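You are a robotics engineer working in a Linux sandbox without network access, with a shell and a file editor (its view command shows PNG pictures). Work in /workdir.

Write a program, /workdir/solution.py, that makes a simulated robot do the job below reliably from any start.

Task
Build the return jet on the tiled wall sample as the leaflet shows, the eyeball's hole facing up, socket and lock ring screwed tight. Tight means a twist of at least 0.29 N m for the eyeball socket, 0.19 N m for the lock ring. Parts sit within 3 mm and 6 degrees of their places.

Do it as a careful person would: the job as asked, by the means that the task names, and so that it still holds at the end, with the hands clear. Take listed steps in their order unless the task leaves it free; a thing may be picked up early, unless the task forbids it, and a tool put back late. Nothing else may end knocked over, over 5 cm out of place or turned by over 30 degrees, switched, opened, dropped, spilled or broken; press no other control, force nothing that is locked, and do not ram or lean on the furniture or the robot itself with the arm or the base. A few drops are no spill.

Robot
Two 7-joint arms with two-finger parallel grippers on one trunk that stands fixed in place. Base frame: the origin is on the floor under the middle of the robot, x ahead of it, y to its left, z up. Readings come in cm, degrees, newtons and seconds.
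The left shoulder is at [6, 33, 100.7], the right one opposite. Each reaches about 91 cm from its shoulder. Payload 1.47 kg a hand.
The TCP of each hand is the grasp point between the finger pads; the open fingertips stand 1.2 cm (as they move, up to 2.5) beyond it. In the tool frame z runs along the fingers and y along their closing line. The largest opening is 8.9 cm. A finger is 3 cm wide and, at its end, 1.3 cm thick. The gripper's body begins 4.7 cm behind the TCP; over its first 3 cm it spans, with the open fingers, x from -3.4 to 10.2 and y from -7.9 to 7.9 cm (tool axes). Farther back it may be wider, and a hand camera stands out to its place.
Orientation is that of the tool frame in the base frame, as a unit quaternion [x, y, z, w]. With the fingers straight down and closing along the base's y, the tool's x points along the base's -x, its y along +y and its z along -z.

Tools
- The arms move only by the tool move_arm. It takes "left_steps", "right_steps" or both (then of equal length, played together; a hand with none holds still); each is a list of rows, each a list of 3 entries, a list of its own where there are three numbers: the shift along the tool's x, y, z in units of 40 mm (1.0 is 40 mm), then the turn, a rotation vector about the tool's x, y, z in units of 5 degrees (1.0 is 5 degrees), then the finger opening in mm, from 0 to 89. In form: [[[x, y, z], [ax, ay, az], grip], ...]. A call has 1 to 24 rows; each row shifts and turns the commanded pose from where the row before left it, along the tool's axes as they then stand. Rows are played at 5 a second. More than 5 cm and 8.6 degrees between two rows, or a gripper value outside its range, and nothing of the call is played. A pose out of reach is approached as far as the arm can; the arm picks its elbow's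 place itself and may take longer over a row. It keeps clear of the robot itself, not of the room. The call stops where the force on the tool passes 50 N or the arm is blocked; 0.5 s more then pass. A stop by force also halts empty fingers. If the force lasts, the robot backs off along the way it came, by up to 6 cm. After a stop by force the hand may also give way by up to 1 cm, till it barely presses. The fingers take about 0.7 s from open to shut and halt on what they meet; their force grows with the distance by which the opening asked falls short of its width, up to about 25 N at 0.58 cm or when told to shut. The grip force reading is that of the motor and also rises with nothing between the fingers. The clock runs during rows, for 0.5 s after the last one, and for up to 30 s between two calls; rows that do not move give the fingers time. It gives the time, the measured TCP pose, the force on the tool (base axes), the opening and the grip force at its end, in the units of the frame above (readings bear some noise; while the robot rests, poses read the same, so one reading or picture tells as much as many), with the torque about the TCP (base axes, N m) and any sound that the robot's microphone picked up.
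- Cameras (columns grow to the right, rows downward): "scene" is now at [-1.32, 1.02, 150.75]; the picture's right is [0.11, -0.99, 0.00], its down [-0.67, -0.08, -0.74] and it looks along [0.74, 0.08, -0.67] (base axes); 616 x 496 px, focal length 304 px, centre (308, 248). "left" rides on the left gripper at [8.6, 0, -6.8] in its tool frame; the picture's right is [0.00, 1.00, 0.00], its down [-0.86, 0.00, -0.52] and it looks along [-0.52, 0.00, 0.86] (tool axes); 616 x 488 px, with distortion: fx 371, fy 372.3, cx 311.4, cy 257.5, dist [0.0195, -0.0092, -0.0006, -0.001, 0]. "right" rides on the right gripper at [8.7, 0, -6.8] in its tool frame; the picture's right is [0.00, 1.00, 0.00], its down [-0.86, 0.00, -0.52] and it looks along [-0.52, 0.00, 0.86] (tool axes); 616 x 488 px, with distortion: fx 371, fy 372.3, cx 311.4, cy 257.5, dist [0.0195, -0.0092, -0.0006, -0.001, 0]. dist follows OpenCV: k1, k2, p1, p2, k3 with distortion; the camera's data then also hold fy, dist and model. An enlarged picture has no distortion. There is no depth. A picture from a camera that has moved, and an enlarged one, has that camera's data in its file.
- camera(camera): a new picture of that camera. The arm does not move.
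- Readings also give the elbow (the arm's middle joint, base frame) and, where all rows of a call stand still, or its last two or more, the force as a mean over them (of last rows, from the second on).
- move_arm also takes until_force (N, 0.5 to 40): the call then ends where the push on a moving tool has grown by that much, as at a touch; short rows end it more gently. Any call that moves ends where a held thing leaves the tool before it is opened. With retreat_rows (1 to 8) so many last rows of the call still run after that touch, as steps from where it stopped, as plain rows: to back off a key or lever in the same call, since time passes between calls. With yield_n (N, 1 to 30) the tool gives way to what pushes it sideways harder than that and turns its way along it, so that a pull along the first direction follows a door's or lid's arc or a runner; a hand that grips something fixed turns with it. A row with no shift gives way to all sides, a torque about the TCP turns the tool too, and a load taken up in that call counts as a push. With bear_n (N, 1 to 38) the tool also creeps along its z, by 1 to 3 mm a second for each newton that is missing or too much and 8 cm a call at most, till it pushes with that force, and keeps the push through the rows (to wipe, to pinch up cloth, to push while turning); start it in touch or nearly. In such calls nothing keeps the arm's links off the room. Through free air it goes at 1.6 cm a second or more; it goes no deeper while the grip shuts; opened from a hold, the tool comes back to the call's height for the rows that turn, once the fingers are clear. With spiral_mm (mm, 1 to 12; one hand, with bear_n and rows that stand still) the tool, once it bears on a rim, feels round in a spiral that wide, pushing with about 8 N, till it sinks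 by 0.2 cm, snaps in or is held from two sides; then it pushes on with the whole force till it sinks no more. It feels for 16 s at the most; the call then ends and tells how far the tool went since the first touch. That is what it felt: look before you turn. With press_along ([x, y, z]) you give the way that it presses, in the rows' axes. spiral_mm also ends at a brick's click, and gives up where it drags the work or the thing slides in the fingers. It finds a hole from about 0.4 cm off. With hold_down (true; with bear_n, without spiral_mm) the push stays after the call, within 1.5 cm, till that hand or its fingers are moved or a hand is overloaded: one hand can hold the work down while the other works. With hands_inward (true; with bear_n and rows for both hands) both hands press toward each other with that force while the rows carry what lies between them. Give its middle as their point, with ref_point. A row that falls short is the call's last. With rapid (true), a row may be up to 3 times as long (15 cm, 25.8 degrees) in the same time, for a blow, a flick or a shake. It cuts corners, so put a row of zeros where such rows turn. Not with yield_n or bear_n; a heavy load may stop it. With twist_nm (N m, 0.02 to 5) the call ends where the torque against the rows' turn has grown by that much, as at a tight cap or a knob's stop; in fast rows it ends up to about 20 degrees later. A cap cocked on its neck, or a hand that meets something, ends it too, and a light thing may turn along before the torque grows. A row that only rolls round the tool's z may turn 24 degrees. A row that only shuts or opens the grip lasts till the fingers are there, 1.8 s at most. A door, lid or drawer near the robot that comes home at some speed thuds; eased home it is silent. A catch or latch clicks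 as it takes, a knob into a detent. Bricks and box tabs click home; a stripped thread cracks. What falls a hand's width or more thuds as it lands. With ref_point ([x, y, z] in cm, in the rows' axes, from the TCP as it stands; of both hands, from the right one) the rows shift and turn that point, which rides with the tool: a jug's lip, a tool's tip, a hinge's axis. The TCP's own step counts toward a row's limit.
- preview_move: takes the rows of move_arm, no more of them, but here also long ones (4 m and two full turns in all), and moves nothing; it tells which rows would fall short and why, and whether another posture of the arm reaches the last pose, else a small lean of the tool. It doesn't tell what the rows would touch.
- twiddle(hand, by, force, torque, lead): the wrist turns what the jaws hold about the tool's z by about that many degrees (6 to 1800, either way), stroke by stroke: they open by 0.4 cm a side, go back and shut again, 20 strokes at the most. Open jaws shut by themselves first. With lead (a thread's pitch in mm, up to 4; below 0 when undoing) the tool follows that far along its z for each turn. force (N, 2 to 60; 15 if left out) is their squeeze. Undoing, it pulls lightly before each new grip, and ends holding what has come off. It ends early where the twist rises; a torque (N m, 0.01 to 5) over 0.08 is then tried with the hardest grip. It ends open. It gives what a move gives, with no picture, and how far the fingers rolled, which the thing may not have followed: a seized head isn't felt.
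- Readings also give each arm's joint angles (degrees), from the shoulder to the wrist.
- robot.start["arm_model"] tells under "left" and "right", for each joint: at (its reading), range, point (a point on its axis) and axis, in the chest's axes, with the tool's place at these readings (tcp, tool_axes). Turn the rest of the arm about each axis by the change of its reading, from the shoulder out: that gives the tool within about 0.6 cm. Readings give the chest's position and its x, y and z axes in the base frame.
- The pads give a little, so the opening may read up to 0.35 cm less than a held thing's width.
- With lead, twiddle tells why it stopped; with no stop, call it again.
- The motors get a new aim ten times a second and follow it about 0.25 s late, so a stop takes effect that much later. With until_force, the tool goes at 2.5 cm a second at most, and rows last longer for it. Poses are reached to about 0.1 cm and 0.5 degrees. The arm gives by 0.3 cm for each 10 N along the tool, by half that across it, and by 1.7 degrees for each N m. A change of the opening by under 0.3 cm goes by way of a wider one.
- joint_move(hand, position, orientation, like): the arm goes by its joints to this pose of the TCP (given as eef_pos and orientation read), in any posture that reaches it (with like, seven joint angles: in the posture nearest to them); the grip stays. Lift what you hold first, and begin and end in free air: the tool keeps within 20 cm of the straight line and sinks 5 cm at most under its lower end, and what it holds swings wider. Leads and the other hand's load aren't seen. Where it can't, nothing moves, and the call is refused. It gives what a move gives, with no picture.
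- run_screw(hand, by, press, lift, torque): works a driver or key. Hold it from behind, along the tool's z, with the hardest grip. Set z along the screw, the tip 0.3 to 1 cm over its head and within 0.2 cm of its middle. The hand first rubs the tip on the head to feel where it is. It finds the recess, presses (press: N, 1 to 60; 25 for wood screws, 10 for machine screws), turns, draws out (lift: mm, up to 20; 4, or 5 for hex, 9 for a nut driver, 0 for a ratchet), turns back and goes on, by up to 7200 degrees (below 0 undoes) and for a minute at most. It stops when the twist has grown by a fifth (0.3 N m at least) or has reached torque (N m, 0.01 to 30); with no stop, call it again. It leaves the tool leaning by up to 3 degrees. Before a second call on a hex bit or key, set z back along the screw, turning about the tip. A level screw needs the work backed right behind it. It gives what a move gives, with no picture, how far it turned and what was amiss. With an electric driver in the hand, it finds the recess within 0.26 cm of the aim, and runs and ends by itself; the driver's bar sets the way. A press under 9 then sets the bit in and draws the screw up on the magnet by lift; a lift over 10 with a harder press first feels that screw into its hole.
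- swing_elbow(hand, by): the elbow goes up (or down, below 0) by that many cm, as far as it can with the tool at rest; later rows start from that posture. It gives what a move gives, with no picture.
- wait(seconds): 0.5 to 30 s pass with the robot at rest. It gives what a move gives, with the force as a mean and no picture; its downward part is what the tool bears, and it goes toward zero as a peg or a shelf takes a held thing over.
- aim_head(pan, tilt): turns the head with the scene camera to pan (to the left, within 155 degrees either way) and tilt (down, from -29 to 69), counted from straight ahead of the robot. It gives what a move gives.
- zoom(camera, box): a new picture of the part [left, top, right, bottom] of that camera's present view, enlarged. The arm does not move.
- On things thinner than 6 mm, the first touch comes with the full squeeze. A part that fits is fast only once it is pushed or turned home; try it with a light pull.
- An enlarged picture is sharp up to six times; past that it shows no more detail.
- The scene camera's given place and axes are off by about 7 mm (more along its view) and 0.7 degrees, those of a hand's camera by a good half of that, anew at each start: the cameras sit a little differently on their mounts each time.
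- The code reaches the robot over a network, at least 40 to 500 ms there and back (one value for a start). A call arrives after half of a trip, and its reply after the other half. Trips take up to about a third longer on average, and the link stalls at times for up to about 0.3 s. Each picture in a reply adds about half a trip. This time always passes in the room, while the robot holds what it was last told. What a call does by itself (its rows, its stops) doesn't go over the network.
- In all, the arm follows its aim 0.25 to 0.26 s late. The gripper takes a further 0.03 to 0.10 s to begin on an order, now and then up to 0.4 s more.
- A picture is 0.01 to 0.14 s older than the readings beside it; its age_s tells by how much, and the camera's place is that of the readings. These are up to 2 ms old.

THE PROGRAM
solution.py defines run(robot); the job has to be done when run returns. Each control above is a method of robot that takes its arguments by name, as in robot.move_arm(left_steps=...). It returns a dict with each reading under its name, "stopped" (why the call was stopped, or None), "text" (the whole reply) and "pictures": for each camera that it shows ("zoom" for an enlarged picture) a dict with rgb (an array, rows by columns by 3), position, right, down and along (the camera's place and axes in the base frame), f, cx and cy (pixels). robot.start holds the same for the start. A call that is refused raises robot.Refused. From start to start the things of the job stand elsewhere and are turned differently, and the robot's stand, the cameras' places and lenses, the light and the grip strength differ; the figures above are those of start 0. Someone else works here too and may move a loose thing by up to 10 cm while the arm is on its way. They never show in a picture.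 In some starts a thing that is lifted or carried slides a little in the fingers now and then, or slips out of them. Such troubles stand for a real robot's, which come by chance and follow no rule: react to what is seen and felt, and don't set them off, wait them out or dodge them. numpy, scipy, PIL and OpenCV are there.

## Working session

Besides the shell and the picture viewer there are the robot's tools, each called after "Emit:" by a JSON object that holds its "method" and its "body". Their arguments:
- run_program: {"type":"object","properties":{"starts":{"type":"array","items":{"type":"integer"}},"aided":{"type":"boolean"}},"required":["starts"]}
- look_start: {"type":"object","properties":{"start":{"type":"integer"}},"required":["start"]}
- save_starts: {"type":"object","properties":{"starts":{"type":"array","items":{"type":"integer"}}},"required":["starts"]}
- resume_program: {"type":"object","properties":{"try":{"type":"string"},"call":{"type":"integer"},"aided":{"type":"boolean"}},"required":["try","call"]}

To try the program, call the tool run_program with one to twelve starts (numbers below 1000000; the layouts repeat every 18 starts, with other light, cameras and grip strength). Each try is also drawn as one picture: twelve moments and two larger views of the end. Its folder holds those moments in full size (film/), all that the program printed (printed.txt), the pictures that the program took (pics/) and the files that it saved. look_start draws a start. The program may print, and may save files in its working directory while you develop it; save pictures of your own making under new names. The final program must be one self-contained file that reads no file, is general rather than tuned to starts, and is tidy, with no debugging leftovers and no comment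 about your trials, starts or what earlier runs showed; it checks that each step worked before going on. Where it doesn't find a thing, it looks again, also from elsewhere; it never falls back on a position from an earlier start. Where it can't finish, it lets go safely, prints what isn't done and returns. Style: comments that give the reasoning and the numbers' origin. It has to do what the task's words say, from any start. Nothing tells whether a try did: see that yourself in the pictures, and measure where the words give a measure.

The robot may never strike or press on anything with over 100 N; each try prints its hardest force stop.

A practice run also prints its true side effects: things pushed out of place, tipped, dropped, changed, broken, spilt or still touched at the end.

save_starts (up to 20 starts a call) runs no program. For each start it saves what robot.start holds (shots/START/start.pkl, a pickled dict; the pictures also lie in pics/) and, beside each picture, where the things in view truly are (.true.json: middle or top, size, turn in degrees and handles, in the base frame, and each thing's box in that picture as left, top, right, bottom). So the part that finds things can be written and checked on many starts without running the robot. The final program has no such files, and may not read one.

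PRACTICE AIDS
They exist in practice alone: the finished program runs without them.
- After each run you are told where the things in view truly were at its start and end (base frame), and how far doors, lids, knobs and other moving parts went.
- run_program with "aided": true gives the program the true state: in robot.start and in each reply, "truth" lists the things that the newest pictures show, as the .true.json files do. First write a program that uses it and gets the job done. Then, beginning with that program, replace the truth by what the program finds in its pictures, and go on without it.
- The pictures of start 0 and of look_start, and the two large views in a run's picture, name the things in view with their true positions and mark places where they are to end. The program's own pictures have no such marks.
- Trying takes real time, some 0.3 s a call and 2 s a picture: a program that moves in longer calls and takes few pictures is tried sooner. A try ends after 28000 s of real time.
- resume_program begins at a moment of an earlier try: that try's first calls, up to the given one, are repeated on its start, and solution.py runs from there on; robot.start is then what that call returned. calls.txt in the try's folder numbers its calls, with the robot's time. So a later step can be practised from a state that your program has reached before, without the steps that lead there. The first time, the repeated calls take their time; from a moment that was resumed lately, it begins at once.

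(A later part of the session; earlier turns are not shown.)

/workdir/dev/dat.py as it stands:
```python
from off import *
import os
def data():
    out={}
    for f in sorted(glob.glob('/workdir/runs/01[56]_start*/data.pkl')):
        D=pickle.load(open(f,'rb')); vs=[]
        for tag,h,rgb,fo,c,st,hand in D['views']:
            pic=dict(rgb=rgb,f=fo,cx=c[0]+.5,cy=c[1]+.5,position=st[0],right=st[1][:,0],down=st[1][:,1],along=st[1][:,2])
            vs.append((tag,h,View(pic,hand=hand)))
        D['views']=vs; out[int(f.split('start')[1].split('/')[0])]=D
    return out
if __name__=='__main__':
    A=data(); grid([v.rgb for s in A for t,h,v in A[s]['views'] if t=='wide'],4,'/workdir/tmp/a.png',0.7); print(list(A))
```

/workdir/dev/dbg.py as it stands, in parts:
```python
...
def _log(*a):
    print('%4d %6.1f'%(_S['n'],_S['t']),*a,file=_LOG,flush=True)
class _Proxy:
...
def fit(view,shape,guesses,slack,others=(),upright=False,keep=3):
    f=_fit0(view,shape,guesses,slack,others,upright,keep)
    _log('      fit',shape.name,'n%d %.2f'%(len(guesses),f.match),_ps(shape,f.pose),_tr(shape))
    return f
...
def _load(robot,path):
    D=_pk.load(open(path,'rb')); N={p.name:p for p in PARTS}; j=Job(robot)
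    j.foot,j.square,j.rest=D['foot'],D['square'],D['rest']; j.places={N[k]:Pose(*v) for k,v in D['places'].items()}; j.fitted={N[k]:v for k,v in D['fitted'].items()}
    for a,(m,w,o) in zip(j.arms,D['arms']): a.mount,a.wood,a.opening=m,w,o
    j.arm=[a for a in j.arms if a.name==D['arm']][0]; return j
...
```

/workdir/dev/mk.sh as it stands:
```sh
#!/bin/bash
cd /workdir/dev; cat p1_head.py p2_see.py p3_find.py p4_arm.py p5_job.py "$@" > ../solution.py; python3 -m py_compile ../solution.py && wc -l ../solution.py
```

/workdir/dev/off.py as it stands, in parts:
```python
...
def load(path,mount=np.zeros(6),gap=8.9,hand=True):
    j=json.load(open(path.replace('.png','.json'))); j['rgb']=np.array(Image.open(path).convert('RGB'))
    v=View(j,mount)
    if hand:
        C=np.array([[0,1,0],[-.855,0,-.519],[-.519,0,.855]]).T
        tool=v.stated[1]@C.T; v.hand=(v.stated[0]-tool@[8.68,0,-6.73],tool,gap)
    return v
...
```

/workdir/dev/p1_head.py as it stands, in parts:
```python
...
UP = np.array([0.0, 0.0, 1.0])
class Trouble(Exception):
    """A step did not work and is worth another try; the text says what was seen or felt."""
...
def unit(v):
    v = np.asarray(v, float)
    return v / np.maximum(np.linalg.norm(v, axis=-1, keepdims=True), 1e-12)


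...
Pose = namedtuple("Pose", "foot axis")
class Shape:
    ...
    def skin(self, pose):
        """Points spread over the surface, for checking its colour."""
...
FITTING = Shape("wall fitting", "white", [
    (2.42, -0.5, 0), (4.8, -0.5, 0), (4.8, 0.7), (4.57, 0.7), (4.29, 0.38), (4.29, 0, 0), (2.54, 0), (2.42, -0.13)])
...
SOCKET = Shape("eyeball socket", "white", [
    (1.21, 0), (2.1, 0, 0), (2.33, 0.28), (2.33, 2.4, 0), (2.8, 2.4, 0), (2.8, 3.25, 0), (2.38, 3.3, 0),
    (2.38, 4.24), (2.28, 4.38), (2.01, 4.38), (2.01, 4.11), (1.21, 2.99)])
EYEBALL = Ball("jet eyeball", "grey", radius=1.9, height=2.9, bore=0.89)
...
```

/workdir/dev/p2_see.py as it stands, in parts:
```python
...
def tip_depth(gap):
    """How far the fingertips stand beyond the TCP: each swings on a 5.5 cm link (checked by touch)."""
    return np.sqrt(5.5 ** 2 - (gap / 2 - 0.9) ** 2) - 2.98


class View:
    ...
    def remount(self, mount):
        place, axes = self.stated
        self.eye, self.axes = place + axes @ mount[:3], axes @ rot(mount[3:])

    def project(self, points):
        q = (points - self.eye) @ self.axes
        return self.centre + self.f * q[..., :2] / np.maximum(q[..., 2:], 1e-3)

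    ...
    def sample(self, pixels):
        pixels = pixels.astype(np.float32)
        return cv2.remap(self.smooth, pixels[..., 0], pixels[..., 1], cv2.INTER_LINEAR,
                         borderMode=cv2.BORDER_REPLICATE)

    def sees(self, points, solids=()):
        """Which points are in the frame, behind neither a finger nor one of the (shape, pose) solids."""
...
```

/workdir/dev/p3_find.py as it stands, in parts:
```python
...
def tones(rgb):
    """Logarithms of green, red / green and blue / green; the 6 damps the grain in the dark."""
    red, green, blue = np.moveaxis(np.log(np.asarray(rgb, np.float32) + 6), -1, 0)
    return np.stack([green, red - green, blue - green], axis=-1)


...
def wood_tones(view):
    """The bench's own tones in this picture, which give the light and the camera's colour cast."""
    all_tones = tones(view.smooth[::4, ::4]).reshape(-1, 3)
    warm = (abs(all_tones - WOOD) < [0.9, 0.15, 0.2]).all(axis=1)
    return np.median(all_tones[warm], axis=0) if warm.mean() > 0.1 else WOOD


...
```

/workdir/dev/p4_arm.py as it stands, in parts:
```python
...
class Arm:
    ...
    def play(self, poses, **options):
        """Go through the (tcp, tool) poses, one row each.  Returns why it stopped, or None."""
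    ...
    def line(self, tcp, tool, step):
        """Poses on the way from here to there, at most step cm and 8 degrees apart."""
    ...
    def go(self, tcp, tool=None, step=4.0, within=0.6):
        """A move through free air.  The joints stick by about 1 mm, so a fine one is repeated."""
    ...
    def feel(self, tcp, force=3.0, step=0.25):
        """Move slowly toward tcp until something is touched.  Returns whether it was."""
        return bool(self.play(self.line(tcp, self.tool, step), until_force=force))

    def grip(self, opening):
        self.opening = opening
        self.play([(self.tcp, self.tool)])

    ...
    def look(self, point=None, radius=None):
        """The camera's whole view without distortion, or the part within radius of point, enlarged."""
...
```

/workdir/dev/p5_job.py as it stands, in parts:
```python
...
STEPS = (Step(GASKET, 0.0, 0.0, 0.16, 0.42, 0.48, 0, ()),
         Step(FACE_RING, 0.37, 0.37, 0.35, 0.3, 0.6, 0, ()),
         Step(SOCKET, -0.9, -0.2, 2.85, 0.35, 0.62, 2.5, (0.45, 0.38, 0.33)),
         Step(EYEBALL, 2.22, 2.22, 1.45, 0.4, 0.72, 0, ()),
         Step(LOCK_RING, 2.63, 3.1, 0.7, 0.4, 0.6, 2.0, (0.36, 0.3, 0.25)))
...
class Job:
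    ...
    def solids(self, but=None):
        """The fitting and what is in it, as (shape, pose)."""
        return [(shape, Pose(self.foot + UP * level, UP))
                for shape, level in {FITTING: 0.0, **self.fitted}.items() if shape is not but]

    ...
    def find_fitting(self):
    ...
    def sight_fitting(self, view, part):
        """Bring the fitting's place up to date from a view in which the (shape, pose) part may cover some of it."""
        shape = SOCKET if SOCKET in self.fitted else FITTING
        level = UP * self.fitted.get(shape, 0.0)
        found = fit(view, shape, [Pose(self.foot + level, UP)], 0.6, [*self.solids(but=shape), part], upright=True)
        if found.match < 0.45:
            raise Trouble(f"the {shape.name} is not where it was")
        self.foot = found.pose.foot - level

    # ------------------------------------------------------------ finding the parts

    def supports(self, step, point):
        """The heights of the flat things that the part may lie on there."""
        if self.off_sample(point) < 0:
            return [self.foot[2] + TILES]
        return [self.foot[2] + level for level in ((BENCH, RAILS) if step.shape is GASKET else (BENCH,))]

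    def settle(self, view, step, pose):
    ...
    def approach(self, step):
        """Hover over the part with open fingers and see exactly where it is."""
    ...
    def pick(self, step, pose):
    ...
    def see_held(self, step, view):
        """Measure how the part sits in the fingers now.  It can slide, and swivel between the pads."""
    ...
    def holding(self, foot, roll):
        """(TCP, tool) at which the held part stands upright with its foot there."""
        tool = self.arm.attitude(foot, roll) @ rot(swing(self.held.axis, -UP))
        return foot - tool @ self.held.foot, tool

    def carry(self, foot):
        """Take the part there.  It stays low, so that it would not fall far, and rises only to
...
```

```bash
cd /workdir/runs; cat > ../dev/lg.sh <<'E'
#!/bin/bash
# lg.sh dir from-pattern nlines
awk -v p="$2" '$0~p{f=1} f' /workdir/runs/$1/log.txt | grep -v "stop twiddle\|force on the tool changed" | sed 's/  */ /g; s/eyeball socket/sock/; s/jet eyeball/ball/; s/wall fitting/fitg/; s/rubber gasket/gask/; s/ ring//' | cut -c1-150 | head -${3:-40}
E
chmod +x ../dev/lg.sh; ../dev/lg.sh 019_start0 "install jet" 52; echo; ../dev/lg.sh 019_start4 "install jet" 100 | grep -v "n111\|n37\|grip \["
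```

```text
 196 348.9 === install ball
 196 348.9 approach ball right
 196 348.9 grip [ 66.2 -15.86 77.48] roll -50 lean 0.0 room 1.24
 199 354.4 fit ball n1 0.98 mid [ 66.15 -15.85 75.45] foot z 74.00 tilt 0.3 TRUE [66.1, -15.9, 75.4] z[74.0, 76.9] tilt 0
 199 354.4 pick ball right
 199 354.4 grip [ 66.15 -15.85 77.48] roll -50 lean 0.0 room 1.25
 202 359.9 reached [-0.02 -0.01 0.02]
 205 363.4 fit ball n1 0.94 mid [ 66.1 -15.89 81.44] foot z 79.99 tilt 0.3 TRUE [66.1, -15.9, 81.5] z[80.0, 82.9] tilt 0
 205 363.4 held [-0.05 -0.01 3.55] skew 0.3 gap 3.82
 205 363.4 insert ball right
 210 368.8 fit ball n1 0.89 mid [65.5 0.1 85. ] foot z 83.55 tilt 0.8 TRUE [65.5, 0.1, 85.0] z[83.5, 86.5] tilt 1
 210 368.8 held [-0. -0.01 3.48] skew 0.3 gap 3.82
 210 368.8 fit sock n1 0.68 mid [65.53 0.03 79.59] foot z 77.40 tilt 0.0 TRUE [65.5, 0.0, 79.6] z[77.4, 81.8] tilt 0
 213 371.4 fit ball n1 0.97 mid [65.49 0.09 82.61] foot z 81.16 tilt 0.4 TRUE [65.5, 0.0, 82.6] z[81.1, 84.1] tilt 0
 213 371.4 held [ 0.02 -0.03 3.5 ] skew 0.2 gap 3.82
 214 373.7 insert True [ 0.06 -0. 2.43] [0.0, 0.1, 0.7]
 215 374.8 approach ball right
 215 374.8 grip [65.53 0.03 84. ] roll -50 lean 0.0 room -0.03
 217 376.4 fit ball n1 0.82 mid [65.57 0.04 82. ] foot z 80.55 tilt 4.1 TRUE [65.5, 0.0, 82.0] z[80.4, 83.5] tilt 4
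 217 376.4 fit sock n1 0.82 mid [65.57 0.01 79.59] foot z 77.40 tilt 0.0 TRUE [65.5, 0.0, 79.6] z[77.4, 81.8] tilt 0
 217 376.4 pick ball right
 217 376.4 grip [65.57 0.05 84.03] roll 40 lean 0.4 room -0.02
 222 386.0 reached [-0. -0.06 0.03]
 225 388.5 fit ball n1 0.98 mid [65.56 -0.01 84.28] foot z 82.83 tilt 4.1 TRUE [65.5, -0.1, 84.3] z[82.7, 85.9] tilt 4
 225 388.5 held [ 0.05 -0.06 3.76] skew 4.4 gap 3.82
 225 388.5 insert ball right
 228 390.7 fit ball n1 0.88 mid [65.59 0.02 84.94] foot z 83.49 tilt 0.1 TRUE [65.5, 0.0, 84.9] z[83.5, 86.4] tilt 0
 228 390.7 held [ 0.11 -0.03 3.75] skew 4.4 gap 3.82
 228 390.7 fit sock n1 0.71 mid [65.56 0.05 79.59] foot z 77.40 tilt 0.0 TRUE [65.5, 0.0, 79.6] z[77.4, 81.8] tilt 0
 233 395.6 fit ball n1 0.96 mid [65.6 0.09 82.69] foot z 81.24 tilt 0.2 TRUE [65.6, 0.0, 82.7] z[81.3, 84.2] tilt 0
 233 395.6 held [ 0.1 -0.06 3.76] skew 4.4 gap 3.82
 234 398.1 insert True [ 0.03 -0.02 2.22] [0.6, 0.5, 0.7]
 235 399.1 approach ball right
 235 399.1 grip [65.56 0.05 84. ] roll 40 lean 0.0 room -0.03
 237 400.8 fit ball n1 0.77 mid [65.52 0.06 81.92] foot z 80.47 tilt 0.9 TRUE [65.5, 0.0, 82.0] z[80.5, 83.4] tilt 1
 237 400.8 fit sock n1 0.71 mid [65.55 0.05 79.59] foot z 77.40 tilt 0.0 TRUE [65.5, 0.0, 79.6] z[77.4, 81.8] tilt 0
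 237 400.8 === install lock
 237 400.8 approach lock right
 237 400.8 grip [ 74.38 -15.3 76.46] roll -80 lean 0.0 room 0.82
 241 408.2 fit lock n1 0.86 mid [ 74.28 -15.29 75.12] foot z 74.02 tilt 0.4 TRUE [74.3, -15.3, 75.1] z[74.0, 76.2] tilt 0
 241 408.2 pick lock right
 241 408.2 grip [ 74.28 -15.31 76.46] roll -80 lean 0.0 room 0.92
 245 414.4 reached [-0.07 0.12 0.08]
 248 418.0 fit lock n1 0.88 mid [ 74.28 -15.35 81.09] foot z 79.99 tilt 0.5 TRUE [74.3, -15.3, 81.1] z[80.0, 82.2] tilt 0
 248 418.0 held [-0.17 -0.01 2.52] skew 0.8 gap 5.66
 248 418.0 insert lock right
 253 425.4 fit lock n1 0.77 mid [65.68 0.06 85.47] foot z 84.37 tilt 0.2 TRUE [65.6, 0.1, 85.5] z[84.3, 86.7] tilt 1
 253 425.4 held [-0.21 -0.01 2.52] skew 0.8 gap 5.66
 253 425.4 fit sock n1 0.77 mid [65.55 0. 79.59] foot z 77.40 tilt 0.0 TRUE [65.5, 0.0, 79.6] z[77.4, 81.8] tilt 0
 255 427.2 fit lock n1 0.82 mid [65.57 0.02 83.26] foot z 82.16 tilt 0.3 TRUE [65.5, 0.0, 83.2] z[82.1, 84.4] tilt 1
 255 427.2 held [-0.19 -0.01 2.47] skew 0.6 gap 5.66
 256 429.2 insert True [ 0.02 -0.03 3.18] [-1.2, -3.1, 0.7]

 159 313.8 === install ball
 159 313.8 approach ball right
 163 319.6 fit ball n1 0.99 mid [ 72.66 -18.27 75.41] foot z 73.96 tilt 0.2 TRUE [72.7, -18.3, 75.4] z[74.0, 76.9] tilt 0
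 163 319.6 pick ball right
 166 325.1 reached [0.2 0.04 0.06]
 169 328.3 fit ball n1 0.94 mid [ 72.77 -18.13 81.33] foot z 79.88 tilt 0.4 TRUE [72.8, -18.2, 81.4] z[79.9, 82.8] tilt 0
 169 328.3 held [-0.1 -0.02 3.56] skew 0.3 gap 3.72
 169 328.3 insert ball right
 177 337.0 fit ball n1 0.94 mid [65.52 -0.05 85.02] foot z 83.57 tilt 0.4 TRUE [65.5, -0.1, 85.1] z[83.6, 86.5] tilt 0
 177 337.0 held [-0.04 0.02 3.58] skew 0.6 gap 3.72
 177 337.0 fit sock n1 0.71 mid [65.44 -0.01 79.58] foot z 77.39 tilt 0.0 TRUE [65.5, 0.0, 79.6] z[77.4, 81.8] tilt 0
 182 341.3 fit ball n1 0.96 mid [65.51 0.07 82.78] foot z 81.33 tilt 0.2 TRUE [65.5, 0.1, 82.8] z[81.3, 84.2] tilt 0
 182 341.3 held [0. 0.04 3.56] skew 0.7 gap 3.72
 183 343.6 insert True [-0.05 0.13 2.4 ] [-0.1, 0.1, 0.6]
 184 344.6 approach ball right
 186 346.3 fit ball n1 0.81 mid [65.38 0.03 81.91] foot z 80.47 tilt 6.4 TRUE [65.4, 0.0, 81.9] z[80.3, 83.6] tilt 6
 186 346.3 fit sock n1 0.73 mid [65.4 0.01 79.58] foot z 77.39 tilt 0.0 TRUE [65.5, 0.0, 79.6] z[77.4, 81.8] tilt 0
 186 346.3 pick ball right
 192 356.9 reached [0.13 0.03 0.1 ]
 193 362.6 !! TROUBLE the fingers close to 4.19 cm on the ball
 193 362.6 recover ball right
 194 364.0 find_fitting right
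 198 368.7 fit fitg n1 0.69 mid [65.45 0. 78.64] foot z 78.29 tilt 0.0 
 198 368.7 approach ball right
 198 368.7 search ball right
 198 368.7 survey right
 201 370.3 fit ball n3 0.97 mid [65.41 -0.02 81.89] foot z 80.44 tilt 3.6 TRUE [65.4, 0.0, 81.9] z[80.3, 83.6] tilt 4
 202 370.3 fit lock n1 0.82 mid [ 89.9 -14.5 75.1] foot z 74.00 tilt 0.2 TRUE [89.8, -14.6, 75.1] z[74.0, 76.2] tilt 0
 205 375.1 fit ball n1 0.82 mid [65.34 -0.04 81.83] foot z 80.39 tilt 3.9 TRUE [65.4, 0.0, 81.9] z[80.3, 83.6] tilt 4
 205 375.1 fit sock n1 0.45 mid [65.73 -0.07 79.58] foot z 77.39 tilt 0.0 TRUE [65.5, 0.0, 79.6] z[77.4, 81.8] tilt 0
 205 375.1 pick ball right
 210 383.9 reached [-0.04 -0.05 0.01]
 211 385.1 stop move_arm stopped in row 1 (right hand): the held thing left the tool; the commanded pose is now the measured one
 213 386.4 fit ball n1 0.95 mid [65.19 -0.01 84.4 ] foot z 82.96 tilt 4.8 TRUE [65.2, 0.0, 84.4] z[82.7, 86.1] tilt 5
 213 386.4 held [-0.07 -0.03 3.73] skew 2.7 gap 3.75
 213 386.4 insert ball right
 218 390.2 fit ball n1 0.97 mid [65.7 -0.09 84.97] foot z 83.52 tilt 0.4 TRUE [65.7, -0.1, 85.0] z[83.5, 86.5] tilt 1
 218 390.2 held [-0.14 -0.06 3.7 ] skew 2.8 gap 3.75
 218 390.2 fit sock n1 0.73 mid [65.41 0.02 79.58] foot z 77.39 tilt 0.0 TRUE [65.5, 0.0, 79.6] z[77.4, 81.8] tilt 0
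 221 392.4 fit ball n1 0.96 mid [65.45 -0.03 84.96] foot z 83.51 tilt 0.2 TRUE [65.5, 0.0, 85.0] z[83.5, 86.4] tilt 0
 221 392.4 held [-0.06 0.01 3.75] skew 2.6 gap 3.75
 221 392.4 fit sock n1 0.71 mid [65.45 -0. 79.58] foot z 77.39 tilt 0.0 TRUE [65.5, 0.0, 79.6] z[77.4, 81.8] tilt 0
 224 395.0 fit ball n1 0.97 mid [65.47 0.03 82.69] foot z 81.24 tilt 0.3 TRUE [65.5, 0.0, 82.7] z[81.2, 84.2] tilt 0
 224 395.0 held [-0.07 -0.03 3.72] skew 2.7 gap 3.75
 225 397.5 insert True [0.02 0.04 2.31] [-0.2, -0.5, 0.7]
 226 398.6 approach ball right
 230 403.5 fit ball n1 0.88 mid [65.34 -0.03 81.85] foot z 80.40 tilt 4.2 TRUE [65.5, 0.0, 81.9] z[80.3, 83.6] tilt 4
 230 403.5 fit sock n1 0.43 mid [65.67 -0.11 79.58] foot z 77.39 tilt 0.0 TRUE [65.5, 0.0, 79.6] z[77.4, 81.8] tilt 0
 230 403.5 !! TROUBLE the sock is not where it was
 230 403.5 recover ball right
 231 404.9 find_fitting right
 234 407.0 fit fitg n1 0.68 mid [65.46 -0.02 78.64] foot z 78.29 tilt 0.0 
 234 407.0 approach ball right
 234 407.0 search ball right
 234 407.0 survey right
 237 408.7 fit ball n3 0.96 mid [65.43 0. 81.88] foot z 80.44 tilt 4.4 TRUE [65.5, 0.0, 81.9] z[80.3, 83.6] tilt 4
 238 408.7 fit lock n1 0.81 mid [ 89.93 -14.5 75.1 ] foot z 74.00 tilt 0.2 TRUE [89.8, -14.6, 75.1] z[74.0, 76.2] tilt 0
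 241 414.5 fit ball n1 0.85 mid [65.38 -0.05 81.88] foot z 80.44 tilt 4.1 TRUE [65.5, 0.0, 81.9] z[80.3, 83.6] tilt 4
 241 414.5 fit sock n1 0.80 mid [65.42 -0.02 79.58] foot z 77.39 tilt 0.0 TRUE [65.5, 0.0, 79.6] z[77.4, 81.8] tilt 0
 241 414.5 pick ball right
 248 427.1 reached [-0. 0.05 0.17]
 251 429.6 fit ball n1 0.99 mid [65.29 -0.13 84.22] foot z 82.79 tilt 8.7 TRUE [65.3, -0.1, 84.2] z[82.4, 86.1] tilt 9
 251 429.6 held [ 0.01 -0.06 3.85] skew 4.4 gap 3.72
 251 429.6 insert ball right
 255 432.6 fit ball n1 0.97 mid [65.51 0.06 84.98] foot z 83.53 tilt 0.3 TRUE [65.5, 0.0, 85.0] z[83.5, 86.4] tilt 0
 255 432.6 held [ 0.01 -0.13 3.82] skew 4.7 gap 3.72
 255 432.6 fit sock n1 0.69 mid [65.43 0.02 79.58] foot z 77.39 tilt 0.0 TRUE [65.5, 0.0, 79.6] z[77.4, 81.8] tilt 0
 260 437.2 fit ball n1 0.99 mid [65.52 -0.01 82.74] foot z 81.29 tilt 0.2 TRUE [65.5, 0.0, 82.7] z[81.3, 84.2] tilt 0
 260 437.2 held [ 0.04 -0.15 3.76] skew 4.6 gap 3.72
 261 439.7 insert True [ 0.08 -0. 2.32] [-0.7, 0.1, 0.3]
 262 440.8 approach ball right
 266 445.4 fit ball n1 0.85 mid [65.41 -0.02 81.86] foot z 80.41 tilt 2.3 TRUE [65.5, 0.0, 81.9] z[80.4, 83.5] tilt 3
 266 445.4 fit sock n1 0.76 mid [65.46 -0.01 79.58] foot z 77.39 tilt 0.0 TRUE [65.5, 0.0, 79.6] z[77.4, 81.8] tilt 0
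 266 445.4 === install lock
 266 445.4 approach lock right
 270 452.0 fit lock n1 1.00 mid [ 89.76 -14.57 75.04] foot z 73.94 tilt 0.2 TRUE [89.8, -14.6, 75.1] z[74.0, 76.2] tilt 0
 270 452.0 pick lock right
 273 457.2 reached [ 0.11 -0.08 0.01]
 276 461.0 fit lock n1 0.95 mid [ 89.83 -14.73 81.19] foot z 80.09 tilt 0.5 TRUE [89.9, -14.7, 81.2] z[80.1, 82.4] tilt 0
 276 461.0 held [-1.83 -0.06 2.14] skew 49.6 gap 5.69
 276 461.0 set_down lock right
 281 468.9 fit lock n1 0.94 mid [58.87 -6.71 82.01] foot z 80.92 tilt 10.1 TRUE [58.9, -6.7, 82.1] z[80.4, 83.7] tilt 10
 281 468.9 held [-1.85 0.03 2.17] skew 50.3 gap 5.69
 284 475.3 approach lock right
 288 480.0 fit lock n1 0.84 mid [58.71 -6.64 79.1 ] foot z 78.00 tilt 0.2 TRUE [58.8, -6.6, 79.1] z[78.0, 80.2] tilt 0
 288 480.0 pick lock right
```

```bash
cd /workdir/dev && python3 - <<'E'
s=open('p5_job.py').read()
a=s.index("        shape = SOCKET if SOCKET in self.fitted else FITTING"); b=s.index("    # ------------------------------------------------------------ finding the parts")
s=s[:a]+'''        found = fit(view, FITTING, [Pose(self.foot, UP)], 0.6, [*self.solids(but=FITTING), part], upright=True)
        if found.match < 0.4:
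            raise Trouble("the wall fitting is not where it was")
        self.foot = found.pose.foot

'''+s[b:]
open('p5_job.py','w').write(s)
E
cat > x1.py <<'E'
def run(robot):
    robot=_Proxy(robot); j=_load(robot,'/workdir/runs/019_start4/state3.pkl'); a=j.arm; st=STEPS[3]
    pose=Pose(j.foot+UP*2.22,UP); hover=a.tcp
    def see():
        a.opening=5.2; a.go(hover); v=a.look(j.foot+UP*3,7); f=fit(v,EYEBALL,[pose],1,j.solids()); j.sight_fitting(v,(EYEBALL,f.pose)); _log('axis',np.degrees(f.pose.axis[:2])); return f.pose
    for k,(gap,wipe,F) in enumerate(((1.0,0,3),(1.0,0.3,3),(1.0,0.4,3),(1.0,0.4,6))):
        p=see(); d=unit(p.axis*[1,1,0])
        a.opening=gap; top=j.foot+UP*(2.22+2.9+tip_depth(gap))
        a.go(top+UP*0.6,within=0.1); a.feel(top-UP*0.4,force=F,step=0.1); _log('touch',a.tcp-top,a.gap)
        if k==0: a.look(j.foot+UP*5,3)
        if wipe:
            a.play(a.line(a.tcp-d*wipe,a.tool,0.05),bear_n=F); _log('wiped',a.tcp-top,a.reply['right_wrist_force'])
        a.go(a.tcp+UP*1,step=0.3)
    see()
E
./mk.sh dbg.py x1.py; sed -n 184,187p ../runs/019_start4/calls.txt
```

```text
1190 ../solution.py
184 344.6 s move_arm
185 346.3 s move_arm
186 346.4 s zoom
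187 350.7 s move_arm
```

Emit:
{"method": "resume_program", "body": {"try": "019_start4", "call": 185, "aided": true}}

```text
start 4: the program crashed; ended at 347 s after 0 calls; force stops 0; side effects: none; picture: runs/020_start4/film.png
truly, at the start (base frame, cm): rubber gasket middle [62.6, 25.8, 75.9], turned -92.0 degrees; face ring middle [75.6, 23.6, 74.5], turned -96.0 degrees; jet eyeball middle [72.7, -18.3, 75.4], turned -77.0 degrees; eyeball socket middle [60.4, -18.3, 76.2], turned -127.0 degrees; lock ring middle [89.8, -14.6, 75.1], turned -92.0 degrees; tiled wall sample middle [65.5, 0.0, 76.5], turned -90.0 degrees; gasket rest middle [62.6, 25.8, 74.8], turned -92.0 degrees
truly, at the end (base frame, cm): rubber gasket middle [65.4, -0.2, 78.5], turned -114.0 degrees; face ring middle [65.3, -0.3, 79.2], turned -118.0 degrees; jet eyeball middle [72.7, -18.3, 75.4], turned -77.0 degrees; eyeball socket middle [65.3, -0.1, 79.6], turned -12.0 degrees; lock ring middle [89.8, -14.6, 75.1], turned -92.0 degrees; tiled wall sample middle [65.3, -0.1, 76.5], turned -90.0 degrees; gasket rest middle [62.6, 25.9, 74.8], turned -92.0 degrees; leaflet middle [103.4, 13.1, 87.3], turned -97.0 degrees
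Traceback (most recent call last):
  File "solution.py", line 1178, in run
    robot=_Proxy(robot); j=_load(robot,'/workdir/runs/019_start4/state3.pkl'); a=j.arm; st=STEPS[3]
                           ~~~~~^^^^^^^^^^^^^^^^^^^^^^^^^^^^^^^^^^^^^^^^^^^^^
  File "solution.py", line 1167, in _load
    D=_pk.load(open(path,'rb')); N={p.name:p for p in PARTS}; j=Job(robot)
                                                                ~~~^^^^^^^
  File "solution.py", line 628, in __init__
    self.arms = [Arm(robot, "right"), Arm(robot, "left")]
                 ~~~^^^^^^^^^^^^^^^^
  File "solution.py", line 477, in __init__
    self.lens = robot.start["pictures"][name]
                ~~~~~~~~~~~~~~~~~~~~~~~^^^^^^
KeyError: 'right'
```

```bash
cd /workdir/dev && python3 - <<'E'
s=open('dbg.py').read()
s=s.replace("    D=_pk.load(open(path,'rb')); N=","""    S0=_pk.load(open('/workdir/shots/%d/start.pkl'%(int(path.split('_start')[1].split('/')[0])%18),'rb'))
    robot.start=dict(robot.wait(seconds=0.5)); robot.start.setdefault('arm_model',S0['arm_model'])
    robot.start['pictures']={n:robot.camera(camera=n)['pictures'][n] for n in ('left','right')}
    D=_pk.load(open(path,'rb')); N=""")
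open('dbg.py','w').write(s)
E
cat > x1.py <<'E'
def run(robot):
    robot=_Proxy(robot); j=_load(robot,'/workdir/runs/019_start4/state3.pkl'); a=j.arm; st=STEPS[3]
    j.find_fitting(); j.pick(st,j.approach(st))
    j.carry(j.foot+UP*5.2); j.see_held(st,a.look(j.foot+UP*6,5))
    a.go(*j.holding(j.foot+UP*2.7+[0.15,0.2,0],a.roll),step=1); a.grip(5.2)
    pose=Pose(j.foot+UP*2.22,UP); hover=j.foot+UP*10.5
    def see():
        a.opening=5.2; a.go(hover); v=a.look(j.foot+UP*3,7); f=fit(v,EYEBALL,[pose],1,j.solids()); j.sight_fitting(v,(EYEBALL,f.pose)); _log('axis',np.degrees(f.pose.axis[:2])); return f.pose
    for k,(gap,wipe,F) in enumerate(((1.0,0,3),(1.0,0.3,3),(1.0,0.4,3),(1.0,0.4,6))):
        p=see(); d=unit(p.axis*[1,1,0])
        a.grip(gap); top=j.foot+UP*(2.22+2.9+tip_depth(gap))
        a.go(top+UP*0.6,within=0.1); a.feel(top-UP*0.4,force=F,step=0.1); _log('touch',a.tcp-top,a.gap)
        if k==0: a.look(j.foot+UP*5,3)
        if wipe:
            a.play(a.line(a.tcp-d*wipe,a.tool,0.05),bear_n=F); _log('wiped',a.tcp-top,a.reply['right_wrist_force'])
        a.go(a.tcp+UP*1,step=0.3)
    see()
E
./mk.sh dbg.py x1.py
```

```text
1196 ../solution.py
```

Emit:
{"method": "resume_program", "body": {"try": "019_start4", "call": 158, "aided": true}}

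```text
start 4: the program ran to its end; ended at 389 s after 58 calls; force stops 0; side effects: none; picture: runs/021_start4/film.png
truly, at the start (base frame, cm): rubber gasket middle [62.6, 25.8, 75.9], turned -92.0 degrees; face ring middle [75.6, 23.6, 74.5], turned -96.0 degrees; jet eyeball middle [72.7, -18.3, 75.4], turned -77.0 degrees; eyeball socket middle [60.4, -18.3, 76.2], turned -127.0 degrees; lock ring middle [89.8, -14.6, 75.1], turned -92.0 degrees; tiled wall sample middle [65.5, 0.0, 76.5], turned -90.0 degrees; gasket rest middle [62.6, 25.8, 74.8], turned -92.0 degrees
truly, at the end (base frame, cm): rubber gasket middle [65.4, -0.2, 78.5], turned -114.0 degrees; face ring middle [65.3, -0.3, 79.2], turned -118.0 degrees; jet eyeball middle [65.4, -0.1, 81.9], turned -57.0 degrees; eyeball socket middle [65.4, -0.1, 79.6], turned -12.0 degrees; lock ring middle [89.8, -14.6, 75.1], turned -92.0 degrees; tiled wall sample middle [65.4, -0.1, 76.5], turned -90.0 degrees; gasket rest middle [62.6, 25.9, 74.8], turned -92.0 degrees; leaflet middle [103.4, 13.1, 87.3], turned -97.0 degrees
```

```bash
cd /workdir/runs; D=$(ls -d 0* | tail -1); ../dev/lg.sh $D "" 70 | grep -v "fit fitg\|grip"; ls $D/pics | grep png | tr '\n' ' '
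```

```text
 3 315.0 find_fitting right
 6 320.8 approach ball right
 10 327.6 fit ball n1 0.93 mid [ 72.68 -18.24 75.41] foot z 73.96 tilt 0.3 TRUE [72.7, -18.3, 75.4] z[74.0, 76.9] tilt 0
 10 327.6 pick ball right
 14 333.9 reached [-0.09 -0.13 0.15]
 17 337.7 fit ball n1 0.97 mid [ 72.51 -18.23 81.25] foot z 79.80 tilt 0.2 TRUE [72.6, -18.2, 81.3] z[79.9, 82.8] tilt 0
 17 337.7 held [ 0.01 -0.02 3.72] skew 0.3 gap 3.80
 21 342.3 fit ball n1 0.94 mid [65.35 -0.08 85.14] foot z 83.69 tilt 0.3 TRUE [65.4, -0.1, 85.2] z[83.7, 86.6] tilt 0
 21 342.3 held [ 0.14 -0.04 3.61] skew 0.6 gap 3.80
 25 346.0 fit ball n1 0.68 mid [65.35 -0.15 81.94] foot z 80.52 tilt 11.9 TRUE [65.4, -0.1, 82.0] z[79.8, 84.2] tilt 19
 25 346.0 axis [ -0.21 -11.8 ]
 31 353.5 touch [ 0.07 -0.09 0.24] 0.95
 35 356.5 fit ball n1 0.63 mid [65.34 -0.17 81.93] foot z 80.51 tilt 10.3 TRUE [65.4, -0.1, 82.0] z[79.8, 84.1] tilt 17
 35 356.5 axis [ 0.95 -10.24]
 38 361.6 touch [ 0.02 -0.01 0.24] 1.0
 39 363.6 wiped [-0.06 0.26 0.06] [0.5, 0.3, 1.4]
 42 366.4 fit ball n1 0.87 mid [65.34 -0.11 81.93] foot z 80.49 tilt 7.2 TRUE [65.4, -0.1, 81.9] z[80.2, 83.7] tilt 7
 42 366.4 axis [ 0.82 -7.12]
 46 372.4 touch [-0. 0.05 -0.02] 1.03
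 47 374.8 wiped [ 0.05 0.25 -0.03] [-0.3, -1.6, 3.9]
 50 377.6 fit ball n1 0.81 mid [65.34 -0.12 81.91] foot z 80.46 tilt 0.5 TRUE [65.3, -0.1, 81.9] z[80.4, 83.4] tilt 1
 50 377.6 axis [-0.47 0.18]
 54 383.6 touch [ 0.08 0.02 -0.03] 1.06
 55 386.1 wiped [ 0.29 0.05 -0.07] [-3.7, -0.3, 6.8]
 58 388.9 fit ball n1 0.89 mid [65.32 -0.08 81.9 ] foot z 80.45 tilt 1.1 TRUE [65.4, -0.1, 81.9] z[80.5, 83.4] tilt 0
 58 388.9 axis [-0.23 -1.05]
194_left.png 195_right.png 198_zoom.png 202_zoom.png 210_zoom.png 214_zoom.png 218_zoom.png 226_zoom.png 229_zoom.png 237_zoom.png 245_zoom.png 254_zoom.png 
```

```bash
cd /workdir/runs; ../dev/lg.sh 019_start0 "install rubber" 75 | grep -v "fit fitg\|n111\|n37"; echo; for s in 4 7 10; do grep -h "held \[\|reached\|insert True" 019_start$s/log.txt | head -24 | awk '{$1="";$2="";printf "%s;",$0}' | sed 's/  */ /g' | cut -c1-1100; echo; done
```

```text
 62 81.5 === install gask
 62 81.5 approach gask left
 62 81.5 grip [61.36 23.79 76.87] roll -20 lean 0.0 room 2.45
 65 94.9 fit gask n1 0.81 mid [61.32 23.8 75.77] foot z 75.61 tilt 0.2 TRUE [61.4, 23.7, 75.9] z[75.7, 76.1] tilt 0
 65 94.9 pick gask left
 65 94.9 grip [61.36 23.83 76.87] roll -20 lean 0.0 room 2.45
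 69 99.9 reached [ 0.06 -0.08 -0.1 ]
 72 103.1 fit gask n1 0.85 mid [61.38 23.76 80.16] foot z 80.00 tilt 1.1 TRUE [61.5, 23.7, 80.2] z[79.9, 80.5] tilt 1
 72 103.1 held [-0.07 -0.05 1.03] skew 1.2 gap 8.28
 72 103.1 insert gask left
 79 110.8 fit gask n1 0.79 mid [65.51 0.04 82.13] foot z 81.97 tilt 0.1 TRUE [65.6, 0.0, 82.2] z[82.0, 82.4] tilt 0
 79 110.8 held [-0.06 -0.06 1.06] skew 1.2 gap 8.28
 82 113.1 fit gask n1 0.82 mid [65.44 0.05 80.23] foot z 80.07 tilt 0.1 TRUE [65.5, 0.0, 80.3] z[80.1, 80.5] tilt 0
 82 113.1 held [-0.09 -0.02 1.11] skew 1.2 gap 8.28
 83 115.6 insert True [ 0.09 -0.03 1.18] [-0.2, -0.4, 0.4]
 84 116.6 approach gask left
 84 116.6 grip [65.48 0.05 79.78] roll -20 lean 0.0 room -0.32
 86 118.8 fit gask n1 0.75 mid [65.59 -0.01 78.5 ] foot z 78.34 tilt 0.6 TRUE [65.6, 0.0, 78.5] z[78.3, 78.7] tilt 0
 86 118.8 === install face
 86 118.8 approach face left
 86 118.8 grip [83.13 23.39 76.04] roll 0 lean 30.0 room 1.66
 91 127.2 fit face n1 0.90 mid [82.65 23.54 74.54] foot z 74.03 tilt 0.1 TRUE [82.7, 23.5, 74.5] z[74.0, 75.1] tilt 0
 91 127.2 pick face left
 91 127.2 grip [83.06 23.49 76.04] roll 0 lean 30.0 room 1.65
 96 133.6 reached [0.04 0.15 0. ]
 99 137.2 fit face n1 0.91 mid [82.56 23.71 80.43] foot z 79.92 tilt 0.3 TRUE [82.6, 23.7, 80.4] z[79.9, 81.0] tilt 0
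 99 137.2 held [-1.39 -0.03 1.55] skew 30.0 gap 8.37
 99 137.2 insert face left
 105 145.9 fit face n1 0.81 mid [65.47 0.05 82.52] foot z 82.01 tilt 0.3 TRUE [65.5, 0.0, 82.5] z[82.0, 83.1] tilt 0
 105 145.9 held [-1.37 -0.03 1.57] skew 29.8 gap 8.37
 110 150.1 fit face n1 0.86 mid [65.37 0.02 80.28] foot z 79.77 tilt 0.1 TRUE [65.4, 0.0, 80.3] z[79.7, 80.9] tilt 0
 110 150.1 held [-1.34 0.01 1.57] skew 29.6 gap 8.37
 111 152.4 insert True [-0.04 -0.03 0.67] [0.8, -0.6, -0.4]
 112 153.5 approach face left
 112 153.5 grip [65.45 0.05 80.15] roll -1 lean 0.0 room -0.07
 116 157.8 fit face n1 0.92 mid [65.35 0.04 79.26] foot z 78.75 tilt 0.1 TRUE [65.4, 0.0, 79.2] z[78.7, 79.8] tilt 0
 116 157.8 === install sock
 116 157.8 approach sock left
 119 162.8 grip [ 62.69 -24.41 78.69] roll 0 lean 0.0 room 2.41
 122 168.0 fit sock n1 0.93 mid [ 62.7 -24.42 76.22] foot z 74.03 tilt 0.2 TRUE [62.7, -24.5, 76.2] z[74.0, 78.4] tilt 0
 122 168.0 pick sock right
 122 168.0 grip [ 62.68 -24.42 78.68] roll 0 lean 0.0 room 2.41
 125 172.9 !! TROUBLE a finger comes down on something at the sock
 125 172.9 recover sock right
 126 174.5 find_fitting right
 130 178.9 approach sock right
 130 178.9 search sock right
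 130 178.9 survey right
 133 180.5 fit sock n1 0.09 mid [58.19 -6.07 80.07] foot z 77.88 tilt 2.3 TRUE [58.7, -18.9, 76.2] z[74.0, 78.4] tilt 0
 134 180.5 fit ball n1 0.33 mid [92.27 -0.39 76.67] foot z 75.22 tilt 3.0 TRUE [66.1, -15.9, 75.4] z[74.0, 76.9] tilt 0
 135 180.5 fit lock n1 0.88 mid [ 74.21 -15.31 75.19] foot z 74.09 tilt 0.1 TRUE [74.3, -15.3, 75.1] z[74.0, 76.2] tilt 0
 135 180.5 survey right
 141 190.6 fit sock n1 0.17 mid [73.81 9.56 76.33] foot z 74.14 tilt 2.6 TRUE [58.7, -18.9, 76.2] z[74.0, 78.4] tilt 0
 142 190.6 fit sock n1 0.13 mid [63.33 9.5 76.1 ] foot z 73.91 tilt 0.5 TRUE [58.7, -18.9, 76.2] z[74.0, 78.4] tilt 0
 143 190.6 fit sock n1 0.14 mid [65.28 9.36 75.95] foot z 73.77 tilt 2.1 TRUE [58.7, -18.9, 76.2] z[74.0, 78.4] tilt 0
 144 190.6 fit ball n3 0.24 mid [65.73 2.47 83.07] foot z 81.62 tilt 2.5 TRUE [66.1, -15.9, 75.4] z[74.0, 76.9] tilt 0
 145 190.6 fit ball n1 0.22 mid [73.81 8.4 75.91] foot z 74.46 tilt 4.2 TRUE [66.1, -15.9, 75.4] z[74.0, 76.9] tilt 0
 146 190.6 fit ball n1 0.15 mid [68.69 7.57 74.31] foot z 72.87 tilt 4.9 TRUE [66.1, -15.9, 75.4] z[74.0, 76.9] tilt 0
 147 190.6 fit lock n3 0.32 mid [66.82 4.44 83.61] foot z 82.51 tilt 2.3 TRUE [74.3, -15.3, 75.1] z[74.0, 76.2] tilt 0
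 147 190.6 survey left
 153 206.1 fit sock n1 0.82 mid [ 58.71 -18.81 76.22] foot z 74.03 tilt 0.1 TRUE [58.7, -18.9, 76.2] z[74.0, 78.4] tilt 0

 reached [0.03 0.01 0.01]; held [0.02 0.09 1.09] skew 2.0 gap 8.32; held [0.03 0.09 1.12] skew 2.2 gap 8.32; held [0.04 0.08 1.12] skew 2.0 gap 8.32; insert True [0.12 0.02 1.25] [0.1, 0.0, 0.9]; reached [-0.15 0.07 -0.09]; held [-0.14 -0.1 1.44] skew 0.1 gap 8.27; held [-0.17 -0.06 1.47] skew 0.0 gap 8.27; held [-0.15 -0.09 1.5 ] skew 0.2 gap 8.27; insert True [ 0.16 -0.06 0.72] [-0.5, -0.5, 0.8]; reached [-0.15 -0.11 0.01]; held [ 0.25 -0.06 4.66] skew 0.4 gap 5.63; held [0.27 0.02 4.71] skew 0.4 gap 5.63; held [0.24 0.01 4.7 ] skew 0.4 gap 5.63; insert True [ 0. -0.01 -0.23] [0.0, -0.4, 0.6]; reached [-0.07 -0.19 -0.06]; reached [0.2 0.04 0.06]; held [-0.1 -0.02 3.56] skew 0.3 gap 3.72; held [-0.04 0.02 3.58] skew 0.6 gap 3.72; held [0. 0.04 3.56] skew 0.7 gap 3.72; insert True [-0.05 0.13 2.4 ] [-0.1, 0.1, 0.6]; reached [0.13 0.03 0.1 ]; reached [-0.04 -0.05 0.01]; held [-0.07 -0.03 3.73] skew 2.7 gap 3.75;

 reached [-0.04 -0.06 -0.12]; held [0.05 0.09 1.12] skew 0.6 gap 8.36; held [0.06 0.13 0.99] skew 0.8 gap 8.36; held [0.05 0.08 1.07] skew 0.8 gap 8.36; insert True [-0.03 0.04 1.18] [-0.4, 0.1, 1.9]; reached [-0.06 0.2 0.15]; held [0.07 0.05 1.64] skew 0.3 gap 8.37; held [0.09 0.11 1.59] skew 0.3 gap 8.37; held [0.08 0.08 1.63] skew 0.3 gap 8.37; insert True [-0.03 0.15 0.55] [-0.3, 0.9, 0.7]; reached [ 0.06 -0.04 0.09]; held [-0.05 0.01 4.8 ] skew 0.2 gap 5.64; held [-0.1 0.03 4.76] skew 0.3 gap 5.64; held [-0.06 0.01 4.73] skew 0.3 gap 5.64; insert True [-0.03 0.01 -0.18] [-2.0, -1.1, 1.1]; reached [ 0.07 0.01 -0.12]; reached [ 0.13 -0.02 -0.05]; held [-0.06 0.02 3.1 ] skew 0.2 gap 3.71; held [0. 0.03 3.05] skew 0.5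 gap 3.71; held [ 0.02 -0.01 3.07] skew 0.3 gap 3.71; insert True [0.01 0.01 2.91] [-0.3, -0.6, 0.6]; reached [ 0.03 -0.03 -0.09]; held [-0.57 0.06 3.77] skew 2.8 gap 3.79; held [-0.61 0.04 3.87] skew 2.6 gap 3.79;

 reached [-0.01 -0.07 0.05]; held [ 0.03 -0.01 1.17] skew 1.2 gap 8.31; held [-0. -0. 1.2] skew 1.3 gap 8.31; held [-0. -0.01 1.22] skew 1.1 gap 8.31; insert True [0.01 0. 1.07] [-0.5, -0.8, 0.4]; reached [-0.01 -0.08 -0.02]; held [-1.35 0.04 1.5 ] skew 30.4 gap 8.31; held [-1.37 0.07 1.55] skew 30.1 gap 8.31; held [-1.33 0.09 1.55] skew 30.0 gap 8.31; insert True [ 0.05 -0.05 0.71] [1.0, -1.5, 0.4]; reached [0.07 0.01 0.06]; held [-0.04 -0. 4.7 ] skew 0.1 gap 5.68; held [-0.01 0.02 4.7 ] skew 0.2 gap 5.68; held [-0.02 0.06 4.74] skew 0.3 gap 5.68; insert True [ 0. 0.05 -0.24] [0.1, -0.1, -0.6]; reached [-0.02 -0.02 -0.01]; reached [ 0.03 0.03 -0.07]; held [-0.07 -0.02 3.44] skew 0.1 gap 3.75; held [-0. -0.03 3.39] skew 0.2 gap 3.75; held [-0.01 -0.02 3.43] skew 0.3 gap 3.75; insert True [0.02 0. 2.51] [0.5, -0.6, 0.0]; reached [ 0.03 -0. 0. ]; held [-1.47 -0.02 2.35] skew 29.6 gap 5.72; held [-1.46 -0.04 2.36] skew 29.7 gap 5.72;
```

```bash
cd /workdir/dev && cat > g9.py <<'E'
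from off import *
for n,c in (('219',(492,258)),('221',(428,305))):
    v=load('../runs/018_start7/pics/%s_zoom.png'%n,gap=5.2); w=wood_tones(load('../runs/018_start7/pics/221_zoom.png'))
    p=Pose(np.array([69.3,-7.8,78.0]),UP); k=EYEBALL.skin(p); k=k[v.sees(k,[(EYEBALL,p)])]
    t=tones(v.sample(v.project(k)[None])[0])-w; print(n,len(k),np.quantile(t,[.1,.5,.9],axis=0).T.round(2).tolist())
    p=Pose(np.array([65.5,0,77.4]),UP); k=SOCKET.skin(p); k=k[v.sees(k,[(SOCKET,p)])]
    t=tones(v.sample(v.project(k)[None])[0])-w; print(' sock',len(k),np.quantile(t,[.1,.5,.9],axis=0).T.round(2).tolist())
    k=np.array([[65.5+7*np.cos(a),7*np.sin(a),78] for a in np.arange(60)]); k=k[v.sees(k)]
    t=tones(v.sample(v.project(k)[None])[0])-w; print(' tiles',len(k),np.quantile(t,[.1,.5,.9],axis=0).T.round(2).tolist())
from dat import *
A=data(); MM=pickle.load(open('MM.pkl','rb'))
for s,D in A.items():
    W=[v for t,hh,v in D['views'] if t=='wide' and hh=='right'][0]; w=wood_tones(W); o=''
    for t,hh,v in D['views']:
        for P in (EYEBALL,SOCKET):
            if t==P.name:
                v.remount(MM[s,hh]); T=D['T'][t]; p=Pose(np.array([*T['centre'][:2],74.]),UP); k=P.skin(p); k=k[v.sees(k,[(P,p)])]
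                o+=t[:7]+str(np.quantile(tones(v.sample(v.project(k)[None])[0])-w,[.15,.85],axis=0).T.round(2).astype(float).round(2).tolist())
    print(s,o)
E
python3 g9.py
```

```text
219 95 [[-0.45, -0.21, -0.06], [-0.62, -0.22, -0.18], [0.3, 0.33, 0.44]]
 sock 55 [[-0.66, -0.11, 0.25], [-0.23, -0.16, -0.15], [0.23, 0.24, 0.45]]
 tiles 59 [[-0.03, 0.08, 0.26], [-0.69, -0.63, -0.34], [0.35, 0.45, 0.51]]
221 33 [[-0.43, -0.33, -0.19], [-0.48, -0.23, -0.18], [0.3, 0.33, 0.4]]
 sock 58 [[-0.64, -0.09, 0.26], [-0.2, -0.16, -0.15], [0.23, 0.25, 0.4]]
 tiles 52 [[-0.03, 0.08, 0.25], [-0.69, -0.61, -0.37], [0.36, 0.46, 0.51]]
10 eyeball[[-0.4, 0.21], [-0.15, -0.09], [0.17, 0.26]]jet eye[[-0.41, -0.01], [-0.18, -0.04], [0.16, 0.33]]
0 eyeball[[-0.28, 0.26], [-0.16, -0.1], [0.17, 0.25]]jet eye[[-0.46, -0.07], [-0.21, -0.05], [0.11, 0.34]]
14 eyeball[[-0.29, 0.22], [-0.15, -0.11], [0.2, 0.26]]jet eye[[-0.53, -0.07], [-0.18, -0.02], [0.13, 0.32]]
15 eyeball[[-0.16, 0.33], [-0.16, -0.11], [0.18, 0.25]]jet eye[[-0.47, -0.04], [-0.2, -0.07], [0.13, 0.33]]
16 eyeball[[-0.38, 0.16], [-0.16, -0.11], [0.2, 0.28]]jet eye[[-0.6, -0.22], [-0.18, -0.02], [0.1, 0.34]]
2 eyeball[[-0.18, 0.33], [-0.16, -0.1], [0.19, 0.26]]jet eye[[-0.47, -0.08], [-0.19, -0.05], [0.16, 0.33]]
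4 eyeball[[-0.23, 0.35], [-0.15, -0.08], [0.15, 0.25]]jet eye[[-0.44, 0.05], [-0.18, -0.03], [0.13, 0.33]]
9 eyeball[[-0.33, 0.17], [-0.15, -0.1], [0.18, 0.26]]jet eye[[-0.44, -0.07], [-0.18, -0.02], [0.11, 0.33]]
```

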